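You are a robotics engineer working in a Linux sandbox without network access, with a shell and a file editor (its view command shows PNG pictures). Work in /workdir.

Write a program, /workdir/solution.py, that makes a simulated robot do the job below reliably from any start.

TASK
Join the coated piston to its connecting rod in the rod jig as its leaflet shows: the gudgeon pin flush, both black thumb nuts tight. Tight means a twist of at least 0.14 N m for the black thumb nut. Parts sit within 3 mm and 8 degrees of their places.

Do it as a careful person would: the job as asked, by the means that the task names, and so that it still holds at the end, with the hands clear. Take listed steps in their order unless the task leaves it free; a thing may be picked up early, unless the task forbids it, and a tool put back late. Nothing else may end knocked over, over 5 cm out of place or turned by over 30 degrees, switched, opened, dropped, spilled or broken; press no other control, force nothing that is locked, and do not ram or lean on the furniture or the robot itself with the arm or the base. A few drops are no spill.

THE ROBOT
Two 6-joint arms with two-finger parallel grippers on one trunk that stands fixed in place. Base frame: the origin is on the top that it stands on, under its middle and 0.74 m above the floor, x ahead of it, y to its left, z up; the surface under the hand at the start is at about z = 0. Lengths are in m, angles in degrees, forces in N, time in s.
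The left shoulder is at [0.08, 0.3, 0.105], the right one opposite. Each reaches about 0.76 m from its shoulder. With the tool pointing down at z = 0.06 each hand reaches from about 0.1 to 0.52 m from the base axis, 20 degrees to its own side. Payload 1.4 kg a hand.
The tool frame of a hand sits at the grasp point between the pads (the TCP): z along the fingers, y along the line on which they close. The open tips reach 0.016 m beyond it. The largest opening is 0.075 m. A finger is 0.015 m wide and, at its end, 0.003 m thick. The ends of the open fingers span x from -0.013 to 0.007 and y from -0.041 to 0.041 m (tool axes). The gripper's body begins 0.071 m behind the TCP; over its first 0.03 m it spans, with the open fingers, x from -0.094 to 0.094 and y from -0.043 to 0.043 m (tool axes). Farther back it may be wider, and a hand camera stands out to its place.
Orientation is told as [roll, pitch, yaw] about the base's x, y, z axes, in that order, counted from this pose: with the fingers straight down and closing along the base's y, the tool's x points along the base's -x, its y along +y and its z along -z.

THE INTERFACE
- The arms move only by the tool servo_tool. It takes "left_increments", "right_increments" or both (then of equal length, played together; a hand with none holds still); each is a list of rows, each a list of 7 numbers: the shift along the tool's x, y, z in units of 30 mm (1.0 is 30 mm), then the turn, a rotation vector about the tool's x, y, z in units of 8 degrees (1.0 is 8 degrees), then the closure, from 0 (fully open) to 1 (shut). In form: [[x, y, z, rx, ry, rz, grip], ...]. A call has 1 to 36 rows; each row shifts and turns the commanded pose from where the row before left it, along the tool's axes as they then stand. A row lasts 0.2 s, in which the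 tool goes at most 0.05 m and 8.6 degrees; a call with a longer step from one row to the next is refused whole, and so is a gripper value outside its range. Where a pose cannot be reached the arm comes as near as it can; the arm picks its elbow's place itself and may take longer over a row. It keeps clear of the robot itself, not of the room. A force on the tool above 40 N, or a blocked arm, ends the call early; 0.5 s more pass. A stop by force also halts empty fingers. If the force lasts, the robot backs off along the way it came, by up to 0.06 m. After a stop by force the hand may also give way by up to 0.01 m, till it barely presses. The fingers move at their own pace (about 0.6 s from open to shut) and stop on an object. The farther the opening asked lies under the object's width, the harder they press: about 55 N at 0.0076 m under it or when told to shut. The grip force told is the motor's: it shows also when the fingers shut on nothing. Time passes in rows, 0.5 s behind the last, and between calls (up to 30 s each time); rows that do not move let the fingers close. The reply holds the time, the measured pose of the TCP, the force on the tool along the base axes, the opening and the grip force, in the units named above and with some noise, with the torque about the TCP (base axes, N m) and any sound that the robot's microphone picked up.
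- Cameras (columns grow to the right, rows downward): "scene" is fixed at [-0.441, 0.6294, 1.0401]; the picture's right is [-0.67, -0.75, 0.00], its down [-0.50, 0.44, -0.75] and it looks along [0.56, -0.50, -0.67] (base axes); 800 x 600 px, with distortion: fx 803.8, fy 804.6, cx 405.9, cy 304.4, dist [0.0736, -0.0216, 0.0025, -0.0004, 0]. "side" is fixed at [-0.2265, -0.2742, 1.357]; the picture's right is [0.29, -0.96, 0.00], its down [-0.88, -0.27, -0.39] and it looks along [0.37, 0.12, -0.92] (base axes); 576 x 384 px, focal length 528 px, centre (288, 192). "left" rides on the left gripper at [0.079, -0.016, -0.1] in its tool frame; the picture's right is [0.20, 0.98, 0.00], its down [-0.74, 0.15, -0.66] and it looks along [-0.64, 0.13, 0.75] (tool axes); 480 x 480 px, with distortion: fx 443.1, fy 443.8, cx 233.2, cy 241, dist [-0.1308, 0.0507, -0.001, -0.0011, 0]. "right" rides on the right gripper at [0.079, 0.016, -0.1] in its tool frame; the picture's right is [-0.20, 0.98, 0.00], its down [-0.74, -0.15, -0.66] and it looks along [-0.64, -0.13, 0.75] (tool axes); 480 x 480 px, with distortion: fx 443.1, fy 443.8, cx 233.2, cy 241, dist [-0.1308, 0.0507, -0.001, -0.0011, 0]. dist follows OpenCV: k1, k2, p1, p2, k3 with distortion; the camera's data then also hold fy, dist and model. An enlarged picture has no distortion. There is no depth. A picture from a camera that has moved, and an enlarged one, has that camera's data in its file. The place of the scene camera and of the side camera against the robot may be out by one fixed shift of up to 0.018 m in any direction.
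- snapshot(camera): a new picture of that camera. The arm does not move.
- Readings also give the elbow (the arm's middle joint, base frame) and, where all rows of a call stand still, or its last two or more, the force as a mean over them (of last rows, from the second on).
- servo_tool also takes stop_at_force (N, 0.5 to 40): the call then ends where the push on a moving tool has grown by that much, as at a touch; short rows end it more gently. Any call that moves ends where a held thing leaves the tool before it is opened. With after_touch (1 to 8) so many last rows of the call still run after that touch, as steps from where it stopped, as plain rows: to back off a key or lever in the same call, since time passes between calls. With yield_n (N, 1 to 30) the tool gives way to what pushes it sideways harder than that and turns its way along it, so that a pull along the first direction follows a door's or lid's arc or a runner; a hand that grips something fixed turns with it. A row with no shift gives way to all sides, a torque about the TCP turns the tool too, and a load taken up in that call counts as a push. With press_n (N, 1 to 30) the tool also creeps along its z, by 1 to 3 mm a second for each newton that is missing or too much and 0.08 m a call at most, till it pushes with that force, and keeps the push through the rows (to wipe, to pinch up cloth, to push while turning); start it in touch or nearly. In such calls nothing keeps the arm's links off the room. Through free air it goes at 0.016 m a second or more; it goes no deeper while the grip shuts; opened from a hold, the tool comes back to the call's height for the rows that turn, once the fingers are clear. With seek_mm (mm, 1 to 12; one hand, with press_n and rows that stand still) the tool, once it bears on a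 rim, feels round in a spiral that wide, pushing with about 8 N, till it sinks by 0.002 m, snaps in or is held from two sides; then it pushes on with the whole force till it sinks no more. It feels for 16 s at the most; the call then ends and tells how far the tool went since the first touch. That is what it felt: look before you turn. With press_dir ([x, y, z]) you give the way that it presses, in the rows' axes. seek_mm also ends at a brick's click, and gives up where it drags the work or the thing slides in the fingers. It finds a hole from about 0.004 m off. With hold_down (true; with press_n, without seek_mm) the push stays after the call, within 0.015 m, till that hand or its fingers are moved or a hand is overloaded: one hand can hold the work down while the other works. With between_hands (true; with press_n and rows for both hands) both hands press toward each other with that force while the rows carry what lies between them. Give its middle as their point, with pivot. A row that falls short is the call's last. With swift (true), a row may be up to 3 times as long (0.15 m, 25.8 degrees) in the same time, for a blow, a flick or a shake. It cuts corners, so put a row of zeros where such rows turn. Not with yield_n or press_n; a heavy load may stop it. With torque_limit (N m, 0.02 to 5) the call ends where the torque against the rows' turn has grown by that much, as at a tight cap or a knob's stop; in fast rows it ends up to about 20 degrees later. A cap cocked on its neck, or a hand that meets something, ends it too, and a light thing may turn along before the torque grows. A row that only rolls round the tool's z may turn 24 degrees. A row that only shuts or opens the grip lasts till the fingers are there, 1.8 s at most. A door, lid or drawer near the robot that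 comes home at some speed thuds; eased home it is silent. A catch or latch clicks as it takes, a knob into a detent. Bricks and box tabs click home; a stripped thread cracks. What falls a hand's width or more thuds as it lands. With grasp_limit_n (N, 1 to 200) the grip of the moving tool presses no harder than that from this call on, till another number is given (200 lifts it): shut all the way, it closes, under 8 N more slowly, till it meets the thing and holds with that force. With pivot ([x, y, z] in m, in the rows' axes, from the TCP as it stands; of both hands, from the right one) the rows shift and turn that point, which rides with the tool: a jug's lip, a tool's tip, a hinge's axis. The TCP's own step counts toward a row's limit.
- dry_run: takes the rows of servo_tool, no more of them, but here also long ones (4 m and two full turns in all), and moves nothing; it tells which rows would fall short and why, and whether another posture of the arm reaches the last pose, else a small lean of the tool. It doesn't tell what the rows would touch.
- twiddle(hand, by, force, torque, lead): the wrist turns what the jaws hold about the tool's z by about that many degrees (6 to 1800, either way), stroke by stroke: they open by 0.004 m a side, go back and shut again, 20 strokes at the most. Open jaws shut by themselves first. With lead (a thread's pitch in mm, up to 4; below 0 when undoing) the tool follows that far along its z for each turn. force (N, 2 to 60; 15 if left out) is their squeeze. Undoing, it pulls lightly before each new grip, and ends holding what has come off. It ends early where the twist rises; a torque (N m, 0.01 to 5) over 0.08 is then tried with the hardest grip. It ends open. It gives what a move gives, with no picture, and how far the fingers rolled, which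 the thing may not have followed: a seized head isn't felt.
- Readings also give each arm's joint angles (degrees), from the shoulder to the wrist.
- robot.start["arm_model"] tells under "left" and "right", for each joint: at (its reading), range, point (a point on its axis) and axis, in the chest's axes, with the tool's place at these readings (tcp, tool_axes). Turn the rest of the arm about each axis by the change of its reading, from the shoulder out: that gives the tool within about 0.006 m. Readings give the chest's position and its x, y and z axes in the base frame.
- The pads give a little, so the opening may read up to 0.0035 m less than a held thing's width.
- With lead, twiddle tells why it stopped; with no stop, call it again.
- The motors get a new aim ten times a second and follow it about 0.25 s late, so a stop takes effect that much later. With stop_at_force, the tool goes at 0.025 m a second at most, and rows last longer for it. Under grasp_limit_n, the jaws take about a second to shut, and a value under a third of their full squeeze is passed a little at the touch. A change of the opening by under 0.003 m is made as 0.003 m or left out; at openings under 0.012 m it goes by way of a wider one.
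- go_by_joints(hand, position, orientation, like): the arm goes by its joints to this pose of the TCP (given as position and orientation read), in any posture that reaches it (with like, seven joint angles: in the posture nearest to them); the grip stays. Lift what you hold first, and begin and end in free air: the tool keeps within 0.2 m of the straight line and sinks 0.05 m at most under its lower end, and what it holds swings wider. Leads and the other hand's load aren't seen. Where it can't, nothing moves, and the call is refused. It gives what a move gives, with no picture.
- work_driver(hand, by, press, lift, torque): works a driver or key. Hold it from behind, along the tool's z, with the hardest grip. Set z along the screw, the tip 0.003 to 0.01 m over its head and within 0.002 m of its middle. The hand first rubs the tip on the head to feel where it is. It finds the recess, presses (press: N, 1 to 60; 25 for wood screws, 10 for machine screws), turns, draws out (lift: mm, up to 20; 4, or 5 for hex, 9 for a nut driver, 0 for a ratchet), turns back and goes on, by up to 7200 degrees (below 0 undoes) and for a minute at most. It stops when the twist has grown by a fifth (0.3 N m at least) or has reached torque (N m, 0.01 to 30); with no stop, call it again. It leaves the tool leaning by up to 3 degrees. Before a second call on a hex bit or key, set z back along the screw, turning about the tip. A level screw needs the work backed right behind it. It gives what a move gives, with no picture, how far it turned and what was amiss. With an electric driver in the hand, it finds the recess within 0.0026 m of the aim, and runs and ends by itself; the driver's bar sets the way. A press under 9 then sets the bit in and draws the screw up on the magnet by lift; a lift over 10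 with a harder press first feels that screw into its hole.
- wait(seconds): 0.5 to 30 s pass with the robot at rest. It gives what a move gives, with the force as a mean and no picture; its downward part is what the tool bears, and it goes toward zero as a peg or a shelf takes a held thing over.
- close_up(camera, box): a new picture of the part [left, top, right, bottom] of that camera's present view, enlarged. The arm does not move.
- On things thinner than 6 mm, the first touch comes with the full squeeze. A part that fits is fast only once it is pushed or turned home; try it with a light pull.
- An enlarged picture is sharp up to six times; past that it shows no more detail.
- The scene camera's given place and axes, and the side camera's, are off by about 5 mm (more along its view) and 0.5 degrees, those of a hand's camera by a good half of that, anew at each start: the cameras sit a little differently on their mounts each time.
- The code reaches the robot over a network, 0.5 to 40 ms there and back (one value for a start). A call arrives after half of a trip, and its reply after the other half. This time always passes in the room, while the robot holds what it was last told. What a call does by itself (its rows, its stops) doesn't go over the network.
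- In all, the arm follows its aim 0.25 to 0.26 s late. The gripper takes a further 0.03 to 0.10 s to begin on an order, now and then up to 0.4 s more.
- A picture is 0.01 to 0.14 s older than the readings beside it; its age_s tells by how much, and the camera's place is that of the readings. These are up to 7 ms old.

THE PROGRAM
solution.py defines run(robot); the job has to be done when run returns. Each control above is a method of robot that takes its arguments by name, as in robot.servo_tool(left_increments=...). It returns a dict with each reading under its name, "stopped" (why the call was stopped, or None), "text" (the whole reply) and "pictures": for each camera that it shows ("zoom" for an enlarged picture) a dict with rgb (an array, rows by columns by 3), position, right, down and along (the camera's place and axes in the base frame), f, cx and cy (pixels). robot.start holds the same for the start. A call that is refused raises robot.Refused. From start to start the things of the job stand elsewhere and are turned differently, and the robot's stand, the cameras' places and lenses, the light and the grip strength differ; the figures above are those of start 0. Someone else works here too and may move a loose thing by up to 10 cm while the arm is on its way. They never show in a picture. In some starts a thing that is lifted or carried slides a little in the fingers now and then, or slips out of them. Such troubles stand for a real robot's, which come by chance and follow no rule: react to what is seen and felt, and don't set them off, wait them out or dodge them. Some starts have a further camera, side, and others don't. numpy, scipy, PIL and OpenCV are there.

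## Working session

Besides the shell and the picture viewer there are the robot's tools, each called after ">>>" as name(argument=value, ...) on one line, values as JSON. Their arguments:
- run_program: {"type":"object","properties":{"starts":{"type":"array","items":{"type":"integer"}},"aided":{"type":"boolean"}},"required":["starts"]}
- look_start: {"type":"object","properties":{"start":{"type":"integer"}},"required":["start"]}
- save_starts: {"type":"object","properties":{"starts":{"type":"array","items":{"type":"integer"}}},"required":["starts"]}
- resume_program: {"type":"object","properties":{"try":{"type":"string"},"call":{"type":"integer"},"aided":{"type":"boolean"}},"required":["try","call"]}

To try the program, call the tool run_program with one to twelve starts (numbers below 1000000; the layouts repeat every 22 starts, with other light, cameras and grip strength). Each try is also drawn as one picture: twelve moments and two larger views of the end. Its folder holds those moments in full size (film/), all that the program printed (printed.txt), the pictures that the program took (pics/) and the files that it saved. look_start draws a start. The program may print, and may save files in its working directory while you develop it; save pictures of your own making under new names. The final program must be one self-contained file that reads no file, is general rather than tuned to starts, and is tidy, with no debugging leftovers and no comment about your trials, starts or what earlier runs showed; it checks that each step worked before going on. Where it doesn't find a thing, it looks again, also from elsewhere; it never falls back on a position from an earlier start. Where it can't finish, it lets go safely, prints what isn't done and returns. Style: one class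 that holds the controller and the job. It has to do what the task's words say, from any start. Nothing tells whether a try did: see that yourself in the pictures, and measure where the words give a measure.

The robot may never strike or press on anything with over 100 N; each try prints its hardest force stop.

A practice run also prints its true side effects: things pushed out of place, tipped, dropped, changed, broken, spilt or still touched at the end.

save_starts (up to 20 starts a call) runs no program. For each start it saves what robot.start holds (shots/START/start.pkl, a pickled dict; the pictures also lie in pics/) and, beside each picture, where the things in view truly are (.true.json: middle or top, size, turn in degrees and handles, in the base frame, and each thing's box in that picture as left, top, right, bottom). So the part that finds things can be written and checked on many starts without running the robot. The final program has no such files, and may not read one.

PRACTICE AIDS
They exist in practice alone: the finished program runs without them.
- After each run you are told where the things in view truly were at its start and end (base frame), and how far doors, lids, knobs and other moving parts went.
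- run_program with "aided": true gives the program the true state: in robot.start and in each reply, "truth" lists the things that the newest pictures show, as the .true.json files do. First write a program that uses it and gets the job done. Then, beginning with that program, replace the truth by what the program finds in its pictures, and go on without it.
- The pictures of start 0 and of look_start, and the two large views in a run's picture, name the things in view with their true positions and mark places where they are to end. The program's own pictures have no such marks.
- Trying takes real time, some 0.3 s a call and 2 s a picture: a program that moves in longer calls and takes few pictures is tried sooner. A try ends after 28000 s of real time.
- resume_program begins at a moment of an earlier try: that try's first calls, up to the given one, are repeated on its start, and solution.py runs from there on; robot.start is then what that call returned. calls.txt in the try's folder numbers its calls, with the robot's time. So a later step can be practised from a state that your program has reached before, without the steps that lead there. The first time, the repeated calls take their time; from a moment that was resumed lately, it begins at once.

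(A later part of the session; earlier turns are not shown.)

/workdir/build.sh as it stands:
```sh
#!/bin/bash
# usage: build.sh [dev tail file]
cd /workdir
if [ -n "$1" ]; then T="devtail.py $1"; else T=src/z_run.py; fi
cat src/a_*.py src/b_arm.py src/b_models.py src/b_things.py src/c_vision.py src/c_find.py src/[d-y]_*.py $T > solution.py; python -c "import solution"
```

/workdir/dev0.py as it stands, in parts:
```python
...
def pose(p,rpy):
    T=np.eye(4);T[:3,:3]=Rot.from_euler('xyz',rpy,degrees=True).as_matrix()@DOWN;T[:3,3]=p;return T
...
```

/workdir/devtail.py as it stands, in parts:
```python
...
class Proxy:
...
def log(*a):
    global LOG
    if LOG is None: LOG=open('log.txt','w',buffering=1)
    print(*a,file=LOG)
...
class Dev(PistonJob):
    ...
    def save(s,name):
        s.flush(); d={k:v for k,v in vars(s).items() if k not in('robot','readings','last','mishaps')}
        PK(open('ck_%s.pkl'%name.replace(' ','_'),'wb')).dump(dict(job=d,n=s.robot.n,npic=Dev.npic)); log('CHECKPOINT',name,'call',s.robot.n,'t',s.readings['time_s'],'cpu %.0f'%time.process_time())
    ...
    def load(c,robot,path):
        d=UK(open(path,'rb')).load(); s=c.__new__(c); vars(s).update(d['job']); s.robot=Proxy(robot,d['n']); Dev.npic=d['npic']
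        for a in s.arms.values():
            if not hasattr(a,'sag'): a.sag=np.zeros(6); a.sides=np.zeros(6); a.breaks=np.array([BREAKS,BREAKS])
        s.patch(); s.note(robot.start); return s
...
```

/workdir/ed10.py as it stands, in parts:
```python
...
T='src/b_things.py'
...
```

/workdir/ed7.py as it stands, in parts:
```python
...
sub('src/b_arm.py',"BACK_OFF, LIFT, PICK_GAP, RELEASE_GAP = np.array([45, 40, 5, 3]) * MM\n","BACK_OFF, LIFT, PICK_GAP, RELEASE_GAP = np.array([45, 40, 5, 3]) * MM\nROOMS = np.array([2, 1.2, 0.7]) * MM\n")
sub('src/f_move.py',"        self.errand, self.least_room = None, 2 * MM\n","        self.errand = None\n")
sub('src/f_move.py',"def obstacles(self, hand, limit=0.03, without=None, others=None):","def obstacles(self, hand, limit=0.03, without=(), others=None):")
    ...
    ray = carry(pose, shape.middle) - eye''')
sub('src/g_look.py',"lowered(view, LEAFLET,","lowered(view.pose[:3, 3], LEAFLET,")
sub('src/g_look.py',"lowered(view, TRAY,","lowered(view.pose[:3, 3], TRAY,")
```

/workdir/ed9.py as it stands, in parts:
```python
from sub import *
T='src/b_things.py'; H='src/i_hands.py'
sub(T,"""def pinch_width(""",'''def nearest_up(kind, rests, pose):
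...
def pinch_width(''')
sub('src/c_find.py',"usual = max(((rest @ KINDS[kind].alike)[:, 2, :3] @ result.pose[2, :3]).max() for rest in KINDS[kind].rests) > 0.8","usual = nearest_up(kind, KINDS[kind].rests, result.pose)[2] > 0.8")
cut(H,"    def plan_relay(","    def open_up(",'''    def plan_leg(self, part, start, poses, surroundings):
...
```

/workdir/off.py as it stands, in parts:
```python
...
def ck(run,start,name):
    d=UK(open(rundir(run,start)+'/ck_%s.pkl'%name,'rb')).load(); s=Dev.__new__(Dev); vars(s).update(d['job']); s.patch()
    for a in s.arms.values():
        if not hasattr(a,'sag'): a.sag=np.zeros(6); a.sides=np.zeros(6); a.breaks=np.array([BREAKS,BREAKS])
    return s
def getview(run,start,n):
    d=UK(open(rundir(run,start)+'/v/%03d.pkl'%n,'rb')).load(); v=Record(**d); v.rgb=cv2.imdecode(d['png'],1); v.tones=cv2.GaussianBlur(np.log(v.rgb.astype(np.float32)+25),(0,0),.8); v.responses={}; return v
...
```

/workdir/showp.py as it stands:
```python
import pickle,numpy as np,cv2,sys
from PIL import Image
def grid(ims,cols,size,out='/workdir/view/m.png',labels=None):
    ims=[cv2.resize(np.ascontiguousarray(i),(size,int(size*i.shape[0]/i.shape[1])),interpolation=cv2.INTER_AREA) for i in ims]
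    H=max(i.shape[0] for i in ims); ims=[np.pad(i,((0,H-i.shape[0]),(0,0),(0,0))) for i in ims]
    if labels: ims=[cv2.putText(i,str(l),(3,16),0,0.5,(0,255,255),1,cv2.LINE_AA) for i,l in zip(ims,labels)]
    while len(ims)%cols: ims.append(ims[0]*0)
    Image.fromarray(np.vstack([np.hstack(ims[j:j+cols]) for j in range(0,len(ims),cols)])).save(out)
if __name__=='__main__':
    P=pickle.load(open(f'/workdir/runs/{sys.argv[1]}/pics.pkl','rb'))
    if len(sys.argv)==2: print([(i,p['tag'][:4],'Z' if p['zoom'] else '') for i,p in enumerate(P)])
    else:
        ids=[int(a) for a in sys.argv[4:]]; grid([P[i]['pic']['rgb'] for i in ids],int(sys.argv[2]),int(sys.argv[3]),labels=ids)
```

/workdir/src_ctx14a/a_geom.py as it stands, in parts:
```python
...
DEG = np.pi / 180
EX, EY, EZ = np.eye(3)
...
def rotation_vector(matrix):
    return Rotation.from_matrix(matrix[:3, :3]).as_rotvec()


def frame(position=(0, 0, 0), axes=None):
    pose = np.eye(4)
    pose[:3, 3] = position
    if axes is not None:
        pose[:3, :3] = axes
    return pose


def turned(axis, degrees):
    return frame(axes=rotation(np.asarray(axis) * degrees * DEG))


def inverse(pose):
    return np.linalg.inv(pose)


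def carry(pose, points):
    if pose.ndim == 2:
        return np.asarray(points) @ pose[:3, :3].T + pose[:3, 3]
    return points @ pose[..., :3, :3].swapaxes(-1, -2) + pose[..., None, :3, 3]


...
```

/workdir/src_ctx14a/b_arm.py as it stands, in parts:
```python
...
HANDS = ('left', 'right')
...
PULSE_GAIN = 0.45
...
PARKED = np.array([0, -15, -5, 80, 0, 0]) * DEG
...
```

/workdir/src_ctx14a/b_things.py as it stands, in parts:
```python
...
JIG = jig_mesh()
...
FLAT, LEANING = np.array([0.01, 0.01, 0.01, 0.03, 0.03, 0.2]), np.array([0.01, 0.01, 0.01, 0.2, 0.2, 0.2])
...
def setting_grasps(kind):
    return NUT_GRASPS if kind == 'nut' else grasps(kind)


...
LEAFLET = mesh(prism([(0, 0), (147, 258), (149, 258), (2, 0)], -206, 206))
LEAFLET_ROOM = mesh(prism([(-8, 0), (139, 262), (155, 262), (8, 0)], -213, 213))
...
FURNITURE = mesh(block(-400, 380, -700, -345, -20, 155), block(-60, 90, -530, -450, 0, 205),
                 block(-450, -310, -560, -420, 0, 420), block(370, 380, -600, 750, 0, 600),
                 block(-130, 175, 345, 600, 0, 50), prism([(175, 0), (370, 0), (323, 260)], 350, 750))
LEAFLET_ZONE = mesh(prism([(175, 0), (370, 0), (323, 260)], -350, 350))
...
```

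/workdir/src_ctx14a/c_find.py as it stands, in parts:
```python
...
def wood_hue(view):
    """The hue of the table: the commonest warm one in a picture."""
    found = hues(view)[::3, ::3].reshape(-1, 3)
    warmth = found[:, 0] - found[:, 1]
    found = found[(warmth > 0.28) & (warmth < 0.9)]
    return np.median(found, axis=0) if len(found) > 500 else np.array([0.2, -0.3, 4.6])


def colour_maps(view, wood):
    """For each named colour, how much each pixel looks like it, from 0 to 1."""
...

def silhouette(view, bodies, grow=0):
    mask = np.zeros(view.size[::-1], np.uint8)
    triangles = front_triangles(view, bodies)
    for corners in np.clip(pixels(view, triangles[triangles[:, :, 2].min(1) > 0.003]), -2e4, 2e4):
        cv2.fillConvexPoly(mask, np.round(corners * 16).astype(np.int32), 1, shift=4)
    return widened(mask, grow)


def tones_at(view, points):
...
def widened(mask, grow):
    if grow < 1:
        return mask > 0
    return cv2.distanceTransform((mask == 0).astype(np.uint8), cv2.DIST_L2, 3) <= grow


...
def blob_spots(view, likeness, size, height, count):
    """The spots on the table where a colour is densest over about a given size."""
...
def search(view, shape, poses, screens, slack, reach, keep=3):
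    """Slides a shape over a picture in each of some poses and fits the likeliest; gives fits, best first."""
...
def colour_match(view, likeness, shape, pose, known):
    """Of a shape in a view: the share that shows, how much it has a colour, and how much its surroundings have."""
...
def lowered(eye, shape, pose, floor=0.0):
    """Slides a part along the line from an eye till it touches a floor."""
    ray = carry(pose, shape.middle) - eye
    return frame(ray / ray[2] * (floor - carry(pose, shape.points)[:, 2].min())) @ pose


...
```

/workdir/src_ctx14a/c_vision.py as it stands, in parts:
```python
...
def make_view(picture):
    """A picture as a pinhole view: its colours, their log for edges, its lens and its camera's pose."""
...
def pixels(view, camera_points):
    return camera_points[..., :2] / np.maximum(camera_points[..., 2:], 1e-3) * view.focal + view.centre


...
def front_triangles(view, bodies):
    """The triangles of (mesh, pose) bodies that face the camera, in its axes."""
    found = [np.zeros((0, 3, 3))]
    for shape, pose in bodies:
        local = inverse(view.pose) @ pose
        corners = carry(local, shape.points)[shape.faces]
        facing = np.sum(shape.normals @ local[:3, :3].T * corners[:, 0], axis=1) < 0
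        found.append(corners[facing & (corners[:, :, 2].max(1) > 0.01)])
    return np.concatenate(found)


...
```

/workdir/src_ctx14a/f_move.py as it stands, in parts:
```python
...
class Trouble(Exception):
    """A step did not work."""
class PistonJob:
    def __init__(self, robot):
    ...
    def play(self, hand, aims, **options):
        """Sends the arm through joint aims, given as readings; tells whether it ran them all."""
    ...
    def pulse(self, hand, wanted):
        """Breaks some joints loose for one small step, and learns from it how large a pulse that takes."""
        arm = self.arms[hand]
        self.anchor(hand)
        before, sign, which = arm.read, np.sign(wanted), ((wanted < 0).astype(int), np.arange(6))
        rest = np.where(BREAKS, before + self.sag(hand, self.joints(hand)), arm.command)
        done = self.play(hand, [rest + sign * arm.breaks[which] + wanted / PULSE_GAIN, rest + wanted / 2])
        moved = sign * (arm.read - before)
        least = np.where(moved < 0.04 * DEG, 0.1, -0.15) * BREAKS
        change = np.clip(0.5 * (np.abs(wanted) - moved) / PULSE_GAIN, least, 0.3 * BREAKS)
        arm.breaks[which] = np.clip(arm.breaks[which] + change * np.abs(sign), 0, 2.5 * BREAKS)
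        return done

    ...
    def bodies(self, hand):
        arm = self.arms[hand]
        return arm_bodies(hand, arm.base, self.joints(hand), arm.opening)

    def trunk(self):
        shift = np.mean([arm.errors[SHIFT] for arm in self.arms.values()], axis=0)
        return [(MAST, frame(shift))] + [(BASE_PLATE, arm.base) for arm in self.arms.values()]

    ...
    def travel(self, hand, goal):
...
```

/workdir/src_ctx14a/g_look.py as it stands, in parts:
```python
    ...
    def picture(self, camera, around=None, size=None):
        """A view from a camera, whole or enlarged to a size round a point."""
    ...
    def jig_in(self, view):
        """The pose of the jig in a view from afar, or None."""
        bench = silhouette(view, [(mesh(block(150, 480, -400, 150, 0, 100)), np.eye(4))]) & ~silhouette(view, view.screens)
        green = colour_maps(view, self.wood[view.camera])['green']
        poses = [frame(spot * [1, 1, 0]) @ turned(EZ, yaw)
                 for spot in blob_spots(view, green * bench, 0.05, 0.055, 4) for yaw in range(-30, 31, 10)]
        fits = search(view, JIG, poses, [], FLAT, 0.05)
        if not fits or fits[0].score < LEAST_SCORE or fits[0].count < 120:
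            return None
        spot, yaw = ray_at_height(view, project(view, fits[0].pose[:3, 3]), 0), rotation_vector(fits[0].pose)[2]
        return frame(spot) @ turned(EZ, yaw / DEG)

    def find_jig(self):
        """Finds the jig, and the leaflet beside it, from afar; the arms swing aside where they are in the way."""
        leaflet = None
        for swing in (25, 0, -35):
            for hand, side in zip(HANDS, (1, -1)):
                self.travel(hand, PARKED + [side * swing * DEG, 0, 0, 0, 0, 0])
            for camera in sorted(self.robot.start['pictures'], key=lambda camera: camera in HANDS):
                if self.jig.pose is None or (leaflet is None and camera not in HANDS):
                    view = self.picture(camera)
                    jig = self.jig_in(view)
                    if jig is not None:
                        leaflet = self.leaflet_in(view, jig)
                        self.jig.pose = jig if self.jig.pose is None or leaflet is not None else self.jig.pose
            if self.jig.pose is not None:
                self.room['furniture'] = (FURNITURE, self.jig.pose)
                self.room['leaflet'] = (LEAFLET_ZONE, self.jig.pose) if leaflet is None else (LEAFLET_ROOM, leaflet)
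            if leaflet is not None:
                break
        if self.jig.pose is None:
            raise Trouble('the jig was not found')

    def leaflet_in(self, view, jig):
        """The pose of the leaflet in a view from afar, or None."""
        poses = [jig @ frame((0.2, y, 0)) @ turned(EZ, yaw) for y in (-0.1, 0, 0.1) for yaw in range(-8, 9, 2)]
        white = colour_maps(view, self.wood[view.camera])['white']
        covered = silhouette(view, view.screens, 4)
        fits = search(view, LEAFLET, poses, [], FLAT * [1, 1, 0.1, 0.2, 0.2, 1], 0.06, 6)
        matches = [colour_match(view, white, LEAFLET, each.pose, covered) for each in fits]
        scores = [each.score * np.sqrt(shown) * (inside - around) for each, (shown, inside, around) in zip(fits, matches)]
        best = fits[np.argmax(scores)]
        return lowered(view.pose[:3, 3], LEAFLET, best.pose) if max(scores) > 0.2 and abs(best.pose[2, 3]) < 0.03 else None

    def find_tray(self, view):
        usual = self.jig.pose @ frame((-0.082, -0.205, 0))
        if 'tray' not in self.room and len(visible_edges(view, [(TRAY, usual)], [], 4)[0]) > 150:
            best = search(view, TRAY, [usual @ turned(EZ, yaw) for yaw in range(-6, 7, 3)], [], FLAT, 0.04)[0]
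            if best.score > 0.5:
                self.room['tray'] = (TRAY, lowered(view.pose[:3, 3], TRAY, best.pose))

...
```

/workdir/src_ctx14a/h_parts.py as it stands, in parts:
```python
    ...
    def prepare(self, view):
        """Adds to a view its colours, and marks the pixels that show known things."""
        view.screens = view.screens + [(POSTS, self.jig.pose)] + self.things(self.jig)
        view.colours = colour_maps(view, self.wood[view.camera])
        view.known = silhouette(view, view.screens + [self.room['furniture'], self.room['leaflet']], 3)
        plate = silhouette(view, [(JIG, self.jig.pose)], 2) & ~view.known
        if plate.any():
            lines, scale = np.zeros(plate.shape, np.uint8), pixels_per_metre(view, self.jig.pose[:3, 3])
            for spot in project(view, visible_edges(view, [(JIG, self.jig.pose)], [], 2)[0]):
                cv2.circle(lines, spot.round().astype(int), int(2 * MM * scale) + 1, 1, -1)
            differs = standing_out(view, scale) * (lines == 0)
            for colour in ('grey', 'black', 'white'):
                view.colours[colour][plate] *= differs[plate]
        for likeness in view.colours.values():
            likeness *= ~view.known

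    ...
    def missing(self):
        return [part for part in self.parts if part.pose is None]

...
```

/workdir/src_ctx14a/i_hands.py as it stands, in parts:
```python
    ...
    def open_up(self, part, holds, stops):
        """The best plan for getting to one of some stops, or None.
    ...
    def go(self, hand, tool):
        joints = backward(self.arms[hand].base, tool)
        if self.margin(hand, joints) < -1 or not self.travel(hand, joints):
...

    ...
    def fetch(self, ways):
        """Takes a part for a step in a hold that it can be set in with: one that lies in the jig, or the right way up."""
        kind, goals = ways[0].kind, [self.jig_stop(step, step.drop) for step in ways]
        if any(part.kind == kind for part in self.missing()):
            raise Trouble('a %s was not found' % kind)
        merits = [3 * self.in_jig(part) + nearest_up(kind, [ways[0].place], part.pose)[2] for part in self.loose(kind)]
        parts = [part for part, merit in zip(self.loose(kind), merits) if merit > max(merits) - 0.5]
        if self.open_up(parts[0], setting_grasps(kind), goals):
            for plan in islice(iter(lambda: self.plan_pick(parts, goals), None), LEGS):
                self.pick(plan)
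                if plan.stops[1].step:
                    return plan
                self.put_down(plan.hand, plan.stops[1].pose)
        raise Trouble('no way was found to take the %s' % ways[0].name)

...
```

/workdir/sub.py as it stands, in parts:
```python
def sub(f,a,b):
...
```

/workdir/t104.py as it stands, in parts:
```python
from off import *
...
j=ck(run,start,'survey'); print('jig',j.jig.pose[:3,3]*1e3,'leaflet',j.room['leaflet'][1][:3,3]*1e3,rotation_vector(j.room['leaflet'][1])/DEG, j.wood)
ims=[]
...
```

```bash
cd /workdir && grep -n "PULSE_GAIN =" -B6 -A3 src/*.py | cut -c1-190 && cat > e14.py <<'E'
from sub import sub
sub('src/g_look.py','''        green = colour_maps(view, self.wood[view.camera])['green']
        poses = [frame(spot * [1, 1, 0]) @ turned(EZ, yaw)
                 for spot in blob_spots(view, green * bench, 0.05, 0.055, 4) for yaw in range(-30, 31, 10)]
''','''        colours = colour_maps(view, self.wood[view.camera])
        spots = blob_spots(view, colours['green'] * bench, 0.05, 0.055, 4)
        spots += blob_spots(view, colours['grey'] * bench, 0.1, 0, 5)
        poses = [frame(spot * [1, 1, 0]) @ turned(EZ, yaw) for spot in spots for yaw in range(-30, 31, 10)]
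''')
sub('src/g_look.py','abs(best.pose[2, 3]) < 0.03 else None','abs(best.pose[2, 3]) < 0.06 else None')
sub('src/c_find.py','''    triangles = front_triangles(view, bodies)
    for corners in np.clip(pixels(view, triangles[triangles[:, :, 2].min(1) > 0.003]), -2e4, 2e4):
        cv2.fillConvexPoly(mask, np.round(corners * 16).astype(np.int32), 1, shift=4)
    return widened(mask, grow)
''','''    triangles = front_triangles(view, bodies)
    whole = triangles[:, :, 2].min(1) > NEAREST
    for corners in [*pixels(view, triangles[whole]), *(pixels(view, part_in_front(each)) for each in triangles[~whole])]:
        cv2.fillConvexPoly(mask, np.round(corners * 16).astype(np.int32), 1, shift=4)
    return widened(mask, grow)
''')
sub('src/c_find.py','''def silhouette(view, bodies, grow=0):''','''def part_in_front(triangle):
    """The corners of that part of a triangle, given in a camera's axes, which lies in front of the lens."""
    corners = []
    for start, end in zip(triangle, np.roll(triangle, -1, axis=0)):
        if start[2] > NEAREST:
            corners.append(start)
        if (start[2] > NEAREST) != (end[2] > NEAREST):
            corners.append(start + (end - start) * (NEAREST - start[2]) / (end[2] - start[2]))
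    return np.array(corners)


def silhouette(view, bodies, grow=0):''')
sub('src/c_vision.py','(corners[:, :, 2].max(1) > 0.01)','(corners[:, :, 2].max(1) > NEAREST)')
sub('src/i_hands.py','''        if self.open_up(parts[0], setting_grasps(kind), goals):''','''        self.errand = Record(part=parts[0], stops=[], tools=[])
        if self.open_up(parts[0], setting_grasps(kind), goals):''')
E
python e14.py; sed -n 1,25p src/c_vision.py; sed -n 50,68p src/c_vision.py
```

```text
src/b_arm.py-15-
src/b_arm.py-16-# The joints' friction: how far they trail when they move, how large a pulse breaks them loose (the first and the last
src/b_arm.py-17-# rebound from pulses), how much of the excess they then go and how unevenly. The first joint has some backlash, which
src/b_arm.py-18-# a slight push keeps on one side.
src/b_arm.py-19-LAG = np.array([0.4, 1.05, 1.0, 0.7, 0.6, 0.55]) * DEG
src/b_arm.py-20-BREAKS = np.array([0, 1.45, 1.3, 0.9, 0.7, 0]) * DEG
src/b_arm.py:21:PULSE_GAIN = 0.45
src/b_arm.py-22-JUMPS = np.array([0.25, 0.17, 0.17, 0.12, 0.06, 0.4]) * DEG
src/b_arm.py-23-BACKLASH = np.array([0.15, 0, 0, 0, 0, 0]) * DEG
src/b_arm.py-24-PRELOAD = np.array([0.2, 0, 0, 0, 0, 0]) * DEG


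# ---------------------------------------------------------------- pictures

EDGE_CONTRAST = 0.025
EDGE_ERROR = 0.5 * MM
LEAST_SCORE = 0.45


def make_view(picture):
    """A picture as a pinhole view: its colours, their log for edges, its lens and its camera's pose."""
    rgb = np.ascontiguousarray(picture['rgb'])
    focal = np.array([picture['f'], picture.get('fy', picture['f'])], float)
    centre = np.array([picture['cx'], picture['cy']], float) - 0.5
    if picture.get('dist') is not None:
        lens = np.array([[focal[0], 0, centre[0]], [0, focal[1], centre[1]], [0, 0, 1]])
        maps = cv2.initUndistortRectifyMap(lens, np.array(picture['dist'], float), None, lens, rgb.shape[1::-1],
                                           cv2.CV_32FC1)
        rgb = cv2.remap(rgb, *maps, cv2.INTER_CUBIC, borderMode=cv2.BORDER_REPLICATE)
    axes = Rotation.from_matrix(np.array([picture['right'], picture['down'], picture['along']], float).T)
    tones = cv2.GaussianBlur(np.log(rgb.astype(np.float32) + 25), (0, 0), 0.8)
    return Record(rgb=rgb, tones=tones, focal=focal, centre=centre, size=np.array(rgb.shape[1::-1]),
                  pose=frame(picture['position'], axes.as_matrix()), screens=[], responses={})


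def hidden(view, camera_points, triangles, margin=0.5 * MM):
    """Tells for each point whether a triangle lies on its line of sight, more than a margin before it."""
    if not len(camera_points):
        return np.zeros(0, bool)
    spots, corners = pixels(view, camera_points), pixels(view, triangles)
    triangles = triangles[(corners.max(1) >= spots.min(0)).all(1) & (corners.min(1) <= spots.max(0)).all(1)]
    triangles = triangles[np.abs(np.linalg.det(triangles)) > 1e-14]
    shrunk = camera_points - margin * unit(camera_points)
    a, b, c = (np.linalg.inv(triangles).transpose(2, 0, 1).astype(np.float32) @ shrunk.T.astype(np.float32))
    return ((a >= 0) & (b >= 0) & (c >= 0) & (a + b + c > 1)).any(0)


def edge_samples(view, shape, pose, spacing, triangles):
    """Points on the visible creases and outlines of a mesh (its own axes), with the edges' directions."""
    local = inverse(view.pose) @ pose
    points = carry(local, shape.points)
    facing = np.sum(shape.normals @ local[:3, :3].T * points[shape.faces[:, 0]], axis=1) < 0
    one, other = facing[shape.sides].T
    edges = shape.edges[((one != other) | (shape.crease & one)) & (points[shape.edges, 2].min(1) > 0.02)]
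```

```bash
cd /workdir && cat > e15.py <<'E'
from sub import sub
sub('src/c_vision.py','LEAST_SCORE = 0.45\n','LEAST_SCORE = 0.45\nNEAREST = 0.01\n')
sub('src/b_arm.py','''# rebound from pulses), how much of the excess they then go and how unevenly. The first joint has some backlash, which
# a slight push keeps on one side.
''','''# rebound from pulses), how much of the excess they then go, how that grows with the step, and how unevenly they go.
# The first joint has some backlash, which a slight push keeps on one side.
''')
sub('src/b_arm.py','PULSE_GAIN = 0.45\n','PULSE_GAIN = 0.45\nPULSE_GROWTH = np.array([0, 1.1, 0.9, 0, 0, 0]) / DEG\n')
sub('src/f_move.py','''        done = self.play(hand, [rest + sign * arm.breaks[which] + wanted / PULSE_GAIN, rest + wanted / 2])
''','''        excess = wanted / PULSE_GAIN / np.hypot(1, PULSE_GROWTH * wanted)
        done = self.play(hand, [rest + sign * arm.breaks[which] + excess, rest + wanted / 2])
''')
E
python e15.py && ./build.sh dev8.py && cat > t111.py <<'E'
from off import *
def old(view,bodies,grow=0):
    mask = np.zeros(view.size[::-1], np.uint8)
    triangles = front_triangles(view, bodies)
    for corners in np.clip(pixels(view, triangles[triangles[:, :, 2].min(1) > 0.003]), -2e4, 2e4):
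        cv2.fillConvexPoly(mask, np.round(corners * 16).astype(np.int32), 1, shift=4)
    return widened(mask, grow)
tot=0; ims=[]; T=[0,0]
for d in sorted(glob.glob('runs/03[34]_start*'))[int(sys.argv[1])::2]:
    run,start=int(d[5:8]),int(d.split('start')[1]); j=ck(run,start,'survey')
    for n in range(3,34):
        v=getview(run,start,n)
        if v.camera not in HANDS: continue
        B=v.screens+[j.room['furniture'],j.room['leaflet']]
        t=time.time(); a=old(v,B,3); T[0]+=time.time()-t; t=time.time(); b=silhouette(v,B,3); T[1]+=time.time()-t
        for p in j.parts:
            if p.pose is None: continue
            m=silhouette(v,[(p.shape,p.pose)])
            if m.sum()>100:
                tot+=1
                if b[m].mean()>a[m].mean()+.15: print(run,start,n,p.kind,(inverse(j.jig.pose)@p.pose)[:3,3]*1e3,'%.2f -> %.2f'%(a[m].mean(),b[m].mean()))
print(tot,T)
E
(python t111.py 0 > o1.txt & python t111.py 1 > o2.txt; wait); cat o1.txt o2.txt | head -40; python t104.py 34 47 pin 279,280 | head
```

```text
1312 [3.7058629989624023, 4.257315635681152]
1339 [3.4559695720672607, 4.012095928192139]
jig [ 337.09 -112.33    0.  ] leaflet [ 337.09 -112.33    0.  ] [ 0.   0.  -0.5] {'scene': array([ 0.17, -0.32,  4.55], dtype=float32), 'side': array([ 0.19, -0.28,  4.47], dtype=float32), 'left': array([ 0.2 , -0.28,  4.72], dtype=float32), 'right': array([ 0.18, -0.29,  4.8 ], dtype=float32)}
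```

>>> save_starts(starts=[1012,1013,1014,1015,1016,1017,1018,1019,1020,1021,1022,1023,1024,1025,1026,1027,1028,1029,1030,1031])

```text
shots/1012: start.pkl, 
shots/1013: start.pkl, 
shots/1014: start.pkl, 
shots/1015: start.pkl, 
shots/1016: start.pkl, 
shots/1017: start.pkl, 
shots/1018: start.pkl, 
shots/1019: start.pkl, 
shots/1020: start.pkl, 
shots/1021: start.pkl, 
shots/1022: start.pkl, 
shots/1023: start.pkl, 
shots/1024: start.pkl, 
shots/1025: start.pkl, 
shots/1026: start.pkl, 
shots/1027: start.pkl, 
shots/1028: start.pkl, 
shots/1029: start.pkl, 
shots/1030: start.pkl, 
shots/1031: start.pkl, 
```

```bash
cd /workdir && sed -n 12,29p src/g_look.py; cat > t112.py <<'E'
from off import *
LAY={}
def show(tag,j,view,ref):
    t=time.time(); jig=j.jig_in(view); dt=time.time()-t
    if jig is None: return ' | %s NO JIG'%view.camera[:2]
    L=j.leaflet_in(view,jig); r='NO LEAFLET' if L is None else '%4.0f %4.0f'%tuple((inverse(jig)@L)[:2,3]*1e3)
    return ' | %s %4.0f %4.0f %4.1f (%.0fs) %s'%(view.camera[:2],jig[0,3]*1e3,jig[1,3]*1e3,rotation_vector(jig)[2]/DEG,dt,r)
k=int(sys.argv[1])
if len(sys.argv)==2:
  for d in sorted(glob.glob('runs/03[234]_start*'))[k::2]:
    run,start=int(d[5:8]),int(d.split('start')[1]); j=ck(run,start,'survey'); out=''
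    for n in (1,2):
        view=getview(run,start,n)
        if view.camera not in HANDS: out+=show('',j,view,None)
    print(start%22,run,start,out,flush=True)
else:
  for s in range(int(sys.argv[2]),int(sys.argv[3]))[k::2]:
    if not os.path.exists('shots/%d/start.pkl'%s): continue
    st=pickle.load(open('shots/%d/start.pkl'%s,'rb'))
    R=Record(start=st,Refused=RuntimeError,snapshot=lambda camera:st)
    j=PistonJob.__new__(PistonJob); j.find_mount=lambda h:None
    try: PistonJob.__init__(j,R)
    except Exception as e: traceback.print_exc()
    out=''
    for c in ('scene','side'):
        if c in st['pictures']:
            view=make_view(st['pictures'][c]); view.camera=c; j.wood[c]=wood_hue(view); view.screens=j.trunk()+j.bodies('left')+j.bodies('right')
            out+=show('',j,view,None)
    print(s%22,'shot',s,out,flush=True)
E
(python t112.py 0 > o1.txt; python t112.py 0 1012 1032 >> o1.txt) & (python t112.py 1 > o2.txt; python t112.py 1 1012 1032 >> o2.txt); wait; cat o1.txt o2.txt | sort -n | cut -c1-120
```

```text
    def picture(self, camera, around=None, size=None):
        """A view from a camera, whole or enlarged to a size round a point."""
        self.loosen()
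        if around is None:
            view = make_view(self.robot.snapshot(camera=camera)['pictures'][camera])
            self.wood.setdefault(camera, wood_hue(view))
            self.lenses[camera] = Record(camera=camera, pose=view.pose, focal=view.focal, centre=view.centre, size=view.size)
        else:
            whole = self.lenses[camera]
            self.place_view(whole)
            half = np.clip(size * pixels_per_metre(whole, around) / 2, whole.size[0] / 12, whole.size[1] / 2 - 1)
            middle = np.clip(project(whole, around), half, whole.size - 1 - half)
            box = np.r_[middle - half, middle + half].round().astype(int).tolist()
            view = make_view(self.robot.close_up(camera=camera, box=box)['pictures']['zoom'])
        view.camera = camera
        self.place_view(view)
        return view

0 33 22  | sc  359 -100 -0.3 (0s)  193 -112
0 34 44  | sc  350 -103 -0.4 (0s)  194 -113
0 shot 1012  | sc  338  -95  0.3 (0s)  195 -112 | si  329 -100  0.5 (0s)  196 -114
1 32 23  | sc  295  -65  0.0 (0s)  186   58
1 34 45  | sc  293  -67  0.4 (0s)  185   58
1 shot 1013  | sc  293  -70  0.0 (0s)  181   58 | si  287  -75 -0.1 (0s)  195   75
2 32 24  | sc  340 -213 -0.4 (0s)  193   45
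2 33 46  | sc  350 -216 -0.2 (0s)  194   46
2 shot 1014  | sc  338 -219 -0.1 (0s)  194   46 | si NO JIG
3 32 25  | sc  349 -103 -0.4 (0s)  201    9
3 34 47  | sc  337 -112 -0.5 (0s)  202   16 | si  343 -109  0.1 (0s)  203    9
3 shot 1015  | sc NO JIG | si  343 -123  0.1 (0s)  204   15
4 33 26  | sc  296  -44  0.4 (0s)  193   26
4 34 48  | sc  280  -56 -0.5 (0s)  199   19
4 shot 1016  | sc  288  -75 -0.7 (0s)  205   14 | si  298  -67 -0.2 (0s)  198   26
5 32 27  | sc NO JIG | si  332 -204  0.1 (0s)  157  -83
5 34 49  | sc NO JIG | si  345 -212 -0.0 (0s)  157  -85
5 shot 1017  | sc  352 -214 -0.3 (0s)  157  -76 | si NO JIG
6 32 28  | sc  290  -68 -0.2 (0s)  183  -47
6 shot 1018  | sc  295  -69 -0.2 (0s)  179  -44 | si  302  -69  0.1 (0s)  176  -44
7 33 29  | sc  300  -71  0.1 (0s) NO LEAFLET | si  290  -68 -0.1 (0s)  197    1
7 34 51  | sc NO JIG | si  289  -71  0.0 (0s)  197   10
7 shot 1019  | sc  286  -50 -0.1 (0s)  194    6 | si  293  -54  0.2 (0s)  196    2
8 32 30  | sc  299  -53 -0.2 (0s)  196   -1
8 34 52  | sc  302  -59  0.0 (0s)  193   -2
8 shot 1020  | sc  287  -57 -0.4 (0s)  193   -2 | si  299  -55  0.1 (0s)  197    4
9 33 31  | sc  340 -105 -0.4 (0s)  174   88
9 34 53  | sc  354  -91 -0.1 (0s)  173   86 | si  347 -100 -0.1 (0s)  175   97
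9 shot 1021  | sc  330  -95 -0.2 (0s)  174   85 | si  343  -95  0.2 (0s)  175   92
10 32 32  | sc  306  -52  0.2 (1s)  190   51
10 34 54  | sc  306  -65  0.2 (1s)  191   47
10 shot 1022  | sc  273  -43 -0.4 (1s)  190   48 | si  288  -46 -0.1 (0s)  190   51
11 33 33  | sc  274  -65 -0.4 (0s)  184   31
11 34 55  | sc  286  -55  0.0 (0s)  193   29
11 shot 1023  | sc  288  -65 -0.1 (1s)  194   29 | si  297  -67 -0.4 (0s)  193   26
12 32 34  | sc  297 -149  0.8 (0s)  204  -32
12 33 56  | sc  310 -160  0.5 (0s)  205  -30
12 34 78  | sc  293 -150 -0.3 (0s)  205  -30
12 shot 1024  | sc  297 -150 -0.3 (0s)  203  -28 | si  303 -158  0.5 (0s)  200  -24
13 32 35  | sc  303  -54 -0.3 (0s)  205   -1
13 shot 1025  | sc  301  -61  0.4 (1s)  203   -0 | si  289  -64 -0.2 (0s)  207    6
14 32 36  | sc  345 -116 -0.2 (0s)  194   22
14 33 58  | sc  326 -112 -0.6 (0s)  198   22
14 34 80  | sc  337  -99 -0.2 (0s)  205   20
14 shot 1026  | sc  345  -87 -0.1 (0s)  191   24 | si  347 -115  0.1 (0s)  200   25
15 33 37  | sc  352 -210  0.4 (0s)  196   -2
15 33 59  | sc  326 -199 -0.3 (0s)  195   -4
15 shot 1027  | sc  348 -207  0.3 (0s)  198   -3 | si NO JIG
16 32 38  | sc  355 -207  0.0 (0s)  197    4
16 shot 1028  | sc  355 -215 -0.2 (0s)  213    6 | si  354 -194 -0.0 (0s)  196   13
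17 33 39  | sc  295  -48  0.4 (0s)  203  -39
17 shot 1029  | sc  293  -64 -0.1 (0s)  215  -46 | si  287  -60  0.4 (0s)  201  -32
18 33 40  | sc  321 -212 -0.3 (0s)  198   19
18 shot 1030  | sc  360 -210 -0.5 (0s)  206   23 | si  353 -202  0.1 (0s)  203   20
19 32 41  | sc  275 -113 -0.5 (0s)  199   -6
19 shot 1031  | sc  295 -118 -0.5 (0s)  175   30 | si  303 -116  0.1 (0s)  171   35
```

```bash
cd /workdir && python t106.py 32 41 1 | cut -c1-120; cp view/m.png view/m1.png; python t106.py 33 29 1 | cut -c1-120; python - <<'E'
import cv2,numpy as np
a=cv2.imread('view/m1.png');b=cv2.imread('view/m.png'); print(a.shape,b.shape)
cv2.imwrite('view/m.png',np.hstack([a[:,:660],b[:,:660]]))
E
sed -n '/^def search/,/^def colour_match/p' src/c_find.py
```

```text
1 scene jig [ 274.94 -113.49    0.  ]
    [194.37   4.48  -4.61] [0.1  0.22 0.08] 0.80 [0.29 0.9  0.32] 0.25
    [194.22   4.51  -4.54] [0.12 0.22 0.11] 0.80 [0.29 0.9  0.32] 0.25
    [194.07   4.53  -4.48] [0.13 0.21 0.14] 0.80 [0.29 0.9  0.32] 0.25
    [199.5   15.82  -6.59] [-1.81  0.62 -4.61] 0.80 [0.28 0.91 0.32] 0.25
    [202.53  -1.31  -8.34] [-0.11  0.29 -0.47] 0.79 [0.3  0.91 0.32] 0.25
    [236.88 -35.52 -24.2 ] [0.12 0.21 0.09] 0.78 [0.32 0.91 0.33] 0.26
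1 scene jig [299.75 -70.71   0.  ]
    [206.39   7.6    1.94] [-0.42  0.26  0.12] 0.74 [0.75 0.92 0.7 ] 0.14
    [206.5    7.58   1.93] [-0.43  0.2   0.14] 0.74 [0.75 0.92 0.69] 0.15
    [206.5    7.58   1.92] [-0.43  0.2   0.13] 0.74 [0.75 0.92 0.69] 0.15
    [206.49   7.58   1.93] [-0.43  0.2   0.13] 0.74 [0.75 0.92 0.69] 0.15
    [206.5    7.58   1.92] [-0.43  0.21  0.13] 0.74 [0.75 0.92 0.69] 0.15
    [205.87   6.87   2.55] [-1.04  0.06 -0.8 ] 0.73 [0.75 0.92 0.67] 0.16
(247, 1320, 3) (247, 1320, 3)
def search(view, shape, poses, screens, slack, reach, keep=3):
    """Slides a shape over a picture in each of some poses and fits the likeliest; gives fits, best first."""
    slid = []
    for pose in poses:
        middle = carry(pose, shape.middle)
        scale = pixels_per_metre(view, middle)
        shrink = int(np.clip(shape.radius * scale / 30 + 0.7, 1, 4))
        shift, score = best_shift(view, [(shape, pose)], screens, min(reach * scale, 160), shrink)
        slid.append((score, sideways(view, middle, shift) @ pose, shrink))
    fits = []
    for _, pose, shrink in sorted(slid, key=lambda each: -each[0])[:keep]:
        reaches = (5 * shrink, 4 * shrink, 2 + shrink, 3)
        result = fit([view], [(shape, pose)], screens, frame(carry(pose, shape.middle)), slack, reaches, spacing=2 + shrink)
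        result.pose = result.move @ pose
        fits.append(result)
    return sorted(fits, key=lambda each: -each.score)


def imagined_view(eye, point, size):
    """The view that a camera would have of what lies round a point."""
    return Record(pose=frame(eye, axes_along(point - eye)), focal=np.full(2, 480 * np.linalg.norm(point - eye) / size),
                  centre=np.full(2, 240), size=np.full(2, 480), screens=[])


def blur(view, bodies, screens, point, limit=LEANING):
    """The covariance that even the best fit of some bodies to a view is left with, as their meshes are not exact."""
    scale, sight = pixels_per_metre(view, point), point - view.pose[:3, 3]
    points, along = visible_edges(view, bodies, screens, 3 * MM * scale)
    radius, gloss = max((shape.radius, shape.gloss) for shape, _ in bodies)
    effects = edge_jacobian(view, frame(point), points, edge_pixels(view, points, along)[1]) / (gloss * EDGE_ERROR * scale)
    depth = np.r_[sight, 0, 0, 0] * (0.15 if radius >= JIG.radius else 0.4) * gloss * MM / radius
    return np.linalg.inv(effects.T @ effects + np.diag(1 / limit ** 2)) + np.outer(depth, depth)


def locate(view, shape, pose, screens, prior, slack, rng):
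    """Fits a shape whose pose has a covariance, starting from as many guesses as some slack calls for."""
    pivot = frame(carry(pose, shape.middle))
    scale = pixels_per_metre(view, pivot[:3, 3])
    shift, turn = slack[:3].max(), np.linalg.norm(slack[3:]) * shape.radius
    starts = [np.eye(4)]
    if max(shift, turn) * scale > 3:
        twists = [np.zeros(6), *rng.multivariate_normal(np.zeros(6), prior, int(min(turn * scale, 40)))]
        poses = [pivot @ twist_pose(twist) @ inverse(pivot) @ pose for twist in twists]
        starts += [each.pose @ inverse(pose) for each in search(view, shape, poses, screens, 2 * slack, 3 * shift, 4)[:2]]
    fits = [fit([view], [(shape, pose)], screens, pivot, prior, (7, 4, 3), start, 4) for start in starts]
    return max(fits, key=lambda each: each.score - 0.002 * each.twist @ np.linalg.solve(prior, each.twist))


def colour_match(view, likeness, shape, pose, known):
```

View /workdir/view/m.png

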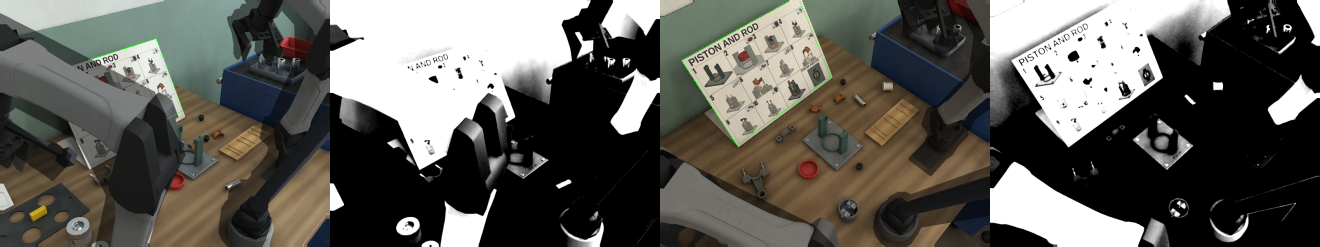

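```bash
cd /workdir && cat > e16.py <<'E'
import re
s=open('src/g_look.py').read()
a=s.index('    def find_jig(self):'); b=s.index('    def find_tray(self, view):')
s=s[:a]+'''    def find_jig(self):
        """Finds the jig, and the leaflet beside it, from afar; the arms swing aside till both show clearly."""
        clearest = -1
        for swing in (25, 0, -35):
            for hand, side in zip(HANDS, (1, -1)):
                self.travel(hand, PARKED + [side * swing * DEG, 0, 0, 0, 0, 0])
            for camera in sorted(self.robot.start['pictures'], key=lambda camera: camera in HANDS):
                if self.jig.pose is None or camera not in HANDS:
                    view = self.picture(camera)
                    jig = self.jig_in(view)
                    clearness, leaflet = (-1, None) if jig is None else self.leaflet_in(view, jig)
                    if clearness > clearest:
                        clearest, self.jig.pose = clearness, jig
                        self.room.update(furniture=(FURNITURE, jig), leaflet=leaflet)
                    if clearest > 0.55:
                        return
        if self.jig.pose is None:
            raise Trouble('the jig was not found')

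    def leaflet_in(self, view, jig):
        """How clearly a view from afar shows the leaflet, and the room to leave for it: if it doesn't show, a whole strip."""
        poses = [jig @ frame((0.2, y, 0)) @ turned(EZ, yaw) for y in (-0.1, 0, 0.1) for yaw in range(-8, 9, 2)]
        white = colour_maps(view, self.wood[view.camera])['white']
        covered = silhouette(view, view.screens, 4)
        fits = search(view, LEAFLET, poses, [], FLAT * [1, 1, 0.1, 0.2, 0.2, 1], 0.06, 6)
        for each in fits:
            each.shown, each.colour, each.around = colour_match(view, white, LEAFLET, each.pose, covered)
        best = max(fits, key=lambda each: each.score * np.sqrt(each.shown) * (each.colour - each.around + 0.1))
        if best.score < 0.5 or best.shown < 0.25 or best.colour < max(0.5, best.around) or abs(best.pose[2, 3]) > 0.06:
            return 0, (LEAFLET_ZONE, jig)
        return best.score * best.shown, (LEAFLET_ROOM, lowered(view.pose[:3, 3], LEAFLET, best.pose))

'''+s[b:]
open('src/g_look.py','w').write(s)
s=open('t112.py').read()
s=s.replace("L=j.leaflet_in(view,jig); r='NO LEAFLET' if L is None else '%4.0f %4.0f'%tuple((inverse(jig)@L)[:2,3]*1e3)","c,(sh,L)=j.leaflet_in(view,jig); r='NO LEAFLET' if not c else '%4.0f %4.0f %.2f'%(*(inverse(jig)@L)[:2,3]*1e3,c)")
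s=s.replace("return ' | %s %4.0f %4.0f %4.1f (%.0fs) %s'%(view.camera[:2],jig[0,3]*1e3,jig[1,3]*1e3,rotation_vector(jig)[2]/DEG,dt,r)","return ' | %s %s'%(view.camera[:2],r)")
open('t112.py','w').write(s)
E
python e16.py && ./build.sh dev8.py && awk 'length>125' src/*.py | cut -c1-60; (python t112.py 0 > o1.txt; python t112.py 0 1012 1032 >> o1.txt) & (python t112.py 1 > o2.txt; python t112.py 1 1012 1032 >> o2.txt); wait; cat o1.txt o2.txt | sort -n | awk '{k=$1; $1="";$2="";$3=""; a[k]=a[k] $0} END{for(k=0;k<20;k++) print k,a[k]}' | sed 's/  */ /g'
```

```text
        """How clearly a view from afar shows the leaflet, a
0 | sc 193 -112 0.57 | sc 194 -113 0.55 | sc 195 -112 0.79 | si 196 -114 0.45
1 | sc 186 58 0.60 | sc 185 58 0.38 | sc 181 58 0.36 | si 195 75 0.23
2 | sc 193 45 0.87 | sc 194 46 0.86 | sc 194 46 0.67 | si NO JIG
3 | sc 201 9 0.61 | sc 206 11 0.57 | si 203 9 0.86 | sc NO JIG | si 204 15 0.80
4 | sc 193 26 0.43 | sc 199 19 0.61 | sc 205 14 0.50 | si 198 26 0.60
5 | sc NO JIG | si 157 -83 0.77 | sc NO JIG | si 157 -85 0.79 | sc 157 -76 0.48 | si NO JIG
6 | sc 183 -47 0.51 | sc 179 -44 0.64 | si 176 -44 0.63
7 | sc 205 8 0.55 | si 197 1 0.58 | sc NO JIG | si 197 10 0.58 | sc 194 6 0.51 | si 196 2 0.39
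8 | sc 196 -1 0.79 | sc 193 -2 0.81 | sc 193 -2 0.81 | si 197 4 0.79
9 | sc 174 88 0.63 | sc 173 86 0.36 | si 175 97 0.37 | sc 174 85 0.57 | si 175 92 0.78
10 | sc 190 51 0.39 | sc 191 47 0.52 | sc 190 48 0.54 | si 190 51 0.73
11 | sc 184 31 0.74 | sc 193 29 0.64 | sc 194 29 0.54 | si 193 26 0.57
12 | sc 204 -32 0.63 | sc 205 -30 0.86 | sc 205 -30 0.88 | sc 203 -28 0.59 | si 200 -24 0.74
13 | sc 205 -1 0.48 | sc 203 -0 0.61 | si 207 6 0.69
14 | sc 194 22 0.78 | sc 198 22 0.69 | sc 205 20 0.82 | sc 191 24 0.70 | si 200 25 0.82
15 | sc 196 -2 0.85 | sc 195 -4 0.74 | sc 198 -3 0.77 | si NO JIG
16 | sc 197 4 0.80 | sc 213 6 0.63 | si 196 13 0.45
17 | sc 203 -39 0.63 | sc 215 -46 0.53 | si 201 -32 0.39
18 | sc 198 19 0.86 | sc 206 23 0.59 | si 203 20 0.39
19 | sc 199 -6 0.25 | sc 175 30 0.85 | si 171 35 0.39
```

```bash
cd /workdir && python - <<'E'
from sub import sub
sub('src/g_look.py','''How clearly a view from afar shows the leaflet, and the room to leave for it: if it doesn't show, a whole strip.''','''How clearly a view from afar shows the leaflet, and the room to leave for it: a whole strip if it is not seen.''')
E
awk 'length>125' src/*.py | cut -c1-60; cat dev8.py | tail -40; grep -n "def survey" -A8 devtail.py
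```

```text
class Dev8(Dev):
    def survey(s):
        super().survey(); log('missing',[p.kind for p in s.missing()],list(s.room),s.room['leaflet'][0] is LEAFLET_ROOM); s.save('survey')
    def do(s,ways):
        ok=super().do(ways); log('STEP',ways[0].name,ok,'t',s.readings['time_s'],s.state()); s.save(ways[0].name); return ok
    def go_over(s,ways): s.step=ways[0]; s.gate=None; log('GOOVER'); return super().go_over(ways)
@guarded
def run(robot,box):
    j=Dev8(Proxy(robot)); box.append(j); j.run()
```

```bash
cd /workdir && cat > dev10.py <<'E'
class Dev8(Dev):
    def survey(s):
        super().survey(); log('missing',[p.kind for p in s.missing()],list(s.room),s.room['leaflet'][0] is LEAFLET_ROOM); s.save('survey')
@guarded
def run(robot,box):
    j=Dev8(Proxy(robot)); box.append(j); j.survey(); print('missing',[p.kind for p in j.missing()])
E
./build.sh dev10.py; cat > t113.py <<'E'
from off import *
def parts(j): return [(p.kind,None if p.pose is None else carry(inverse(j.jig.pose)@p.pose,p.shape.middle)*1e3,None if p.pose is None else p.pose[2,:3]) for p in j.parts]
ref={}
for d in sorted(glob.glob('runs/03[234]_start*')):
    run,start=int(d[5:8]),int(d.split('start')[1]); ref.setdefault(start%22,[]).extend(x for x in parts(ck(run,start,'survey')) if x[1] is not None)
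for d in sorted(glob.glob('runs/%03d_start*'%int(sys.argv[1]))):
    run,start=int(d[5:8]),int(d.split('start')[1])
    if not os.path.exists(d+'/ck_survey.pkl'): print(start,'NO SURVEY'); continue
    j=ck(run,start,'survey'); sh,P=j.room['leaflet']; r=inverse(j.jig.pose)@P; out=''
    for k,m,u in parts(j):
        if m is None: out+=' %s MISSING'%k; continue
        e=min([np.linalg.norm(m-x[1]) for x in ref.get(start%22,[]) if x[0]==k] or [0])
        if e>9: out+=' %s off %.0f at %s'%(k,e,m.round())
    print(start,start%22,'t %.0f'%j.readings['time_s'],'ZONE' if sh is LEAFLET_ZONE else np.round(r[:2,3]*1e3),'tray' in j.room,out)
E
```

```text
(no output)
```

>>> run_program(starts=[1013,1014,1015,1017,1019,1020,1022,1023,1026,1028,1029,1031])

```text
start 1013: the program ran to its end; ended at 172 s after 84 calls; force stops 0; side effects: none; picture: runs/036_start1013/film.png
truly, at the start (base frame, m): 
truly, at the end (base frame, m): 
missing []
cpu 28

start 1014: the program ran to its end; ended at 193 s after 80 calls; force stops 0; side effects: none; picture: runs/036_start1014/film.png
truly, at the start (base frame, m): 
truly, at the end (base frame, m): 
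missing []
cpu 35

start 1015: the program ran to its end; ended at 125 s after 56 calls; force stops 0; side effects: none; picture: runs/036_start1015/film.png
truly, at the start (base frame, m): 
truly, at the end (base frame, m): 
missing []
cpu 24

start 1017: the program ran to its end; ended at 217 s after 99 calls; force stops 0; side effects: none; picture: runs/036_start1017/film.png
truly, at the start (base frame, m): 
truly, at the end (base frame, m): 
missing []
cpu 33

start 1019: the program ran to its end; ended at 159 s after 71 calls; force stops 0; side effects: none; picture: runs/036_start1019/film.png
truly, at the start (base frame, m): 
truly, at the end (base frame, m): 
missing []
cpu 30

start 1020: the program ran to its end; ended at 175 s after 80 calls; force stops 0; side effects: none; picture: runs/036_start1020/film.png
truly, at the start (base frame, m): 
truly, at the end (base frame, m): 
missing []
cpu 25

start 1022: the program ran to its end; ended at 180 s after 81 calls; force stops 0; side effects: none; picture: runs/036_start1022/film.png
truly, at the start (base frame, m): 
truly, at the end (base frame, m): 
missing []
cpu 32

start 1023: the program ran to its end; ended at 136 s after 63 calls; force stops 0; side effects: none; picture: runs/036_start1023/film.png
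truly, at the start (base frame, m): 
truly, at the end (base frame, m): 
missing []
cpu 26

start 1026: the program ran to its end; ended at 130 s after 56 calls; force stops 0; side effects: none; picture: runs/036_start1026/film.png
truly, at the start (base frame, m): 
truly, at the end (base frame, m): 
missing []
cpu 25

start 1028: the program ran to its end; ended at 406 s after 188 calls; force stops 0; side effects: none; picture: runs/036_start1028/film.png
truly, at the start (base frame, m): 
truly, at the end (base frame, m): 
missing []
cpu 59

start 1029: the program ran to its end; ended at 169 s after 79 calls; force stops 0; side effects: none; picture: runs/036_start1029/film.png
truly, at the start (base frame, m): 
truly, at the end (base frame, m): crown guard middle [0.154, 0.022, 0.008], turned -11.0 degrees; coated piston middle [0.103, 0.108, 0.023], turned 4.0 degrees; connecting rod middle [0.279, 0.074, 0.008], turned -84.0 degrees; gudgeon pin middle [0.119, -0.078, 0.008], turned -26.0 degrees; bearing shell middle [0.39, -0.343, 0.01], turned 47.0 degrees; shell keeper middle [0.225, -0.017, 0.024], turned -24.0 degrees; rod cap middle [0.427, 0.018, 0.011], turned -1.0 degrees; black thumb nut middle [0.406, -0.105, 0.01], turned -82.0 degrees; wide bright piston middle [0.277, 0.335, 0.023], turned 10.0 degrees; steel piston pin middle [0.346, -0.53, 0.167], turned 0.0 degrees; steel piston pin middle [0.272, -0.53, 0.167], turned 0.0 degrees; narrow bright piston middle [0.195, 0.335, 0.02], turned -20.0 degrees; grey pin tray middle [0.29, -0.55, 0.143], turned 0.0 degrees; ribbed parts rest middle [0.215, -0.26, 0.005], turned -90.0 degrees; steel piston pin middle [0.309, -0.57, 0.167], turned 0.0 degrees; steel piston pin middle [0.235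, -0.57, 0.167], turned 0.0 degrees
missing []
cpu 29

start 1031: the program ran to its end; ended at 159 s after 72 calls; force stops 0; side effects: none; picture: runs/036_start1031/film.png
truly, at the start (base frame, m): 
truly, at the end (base frame, m): 
missing []
cpu 32
```

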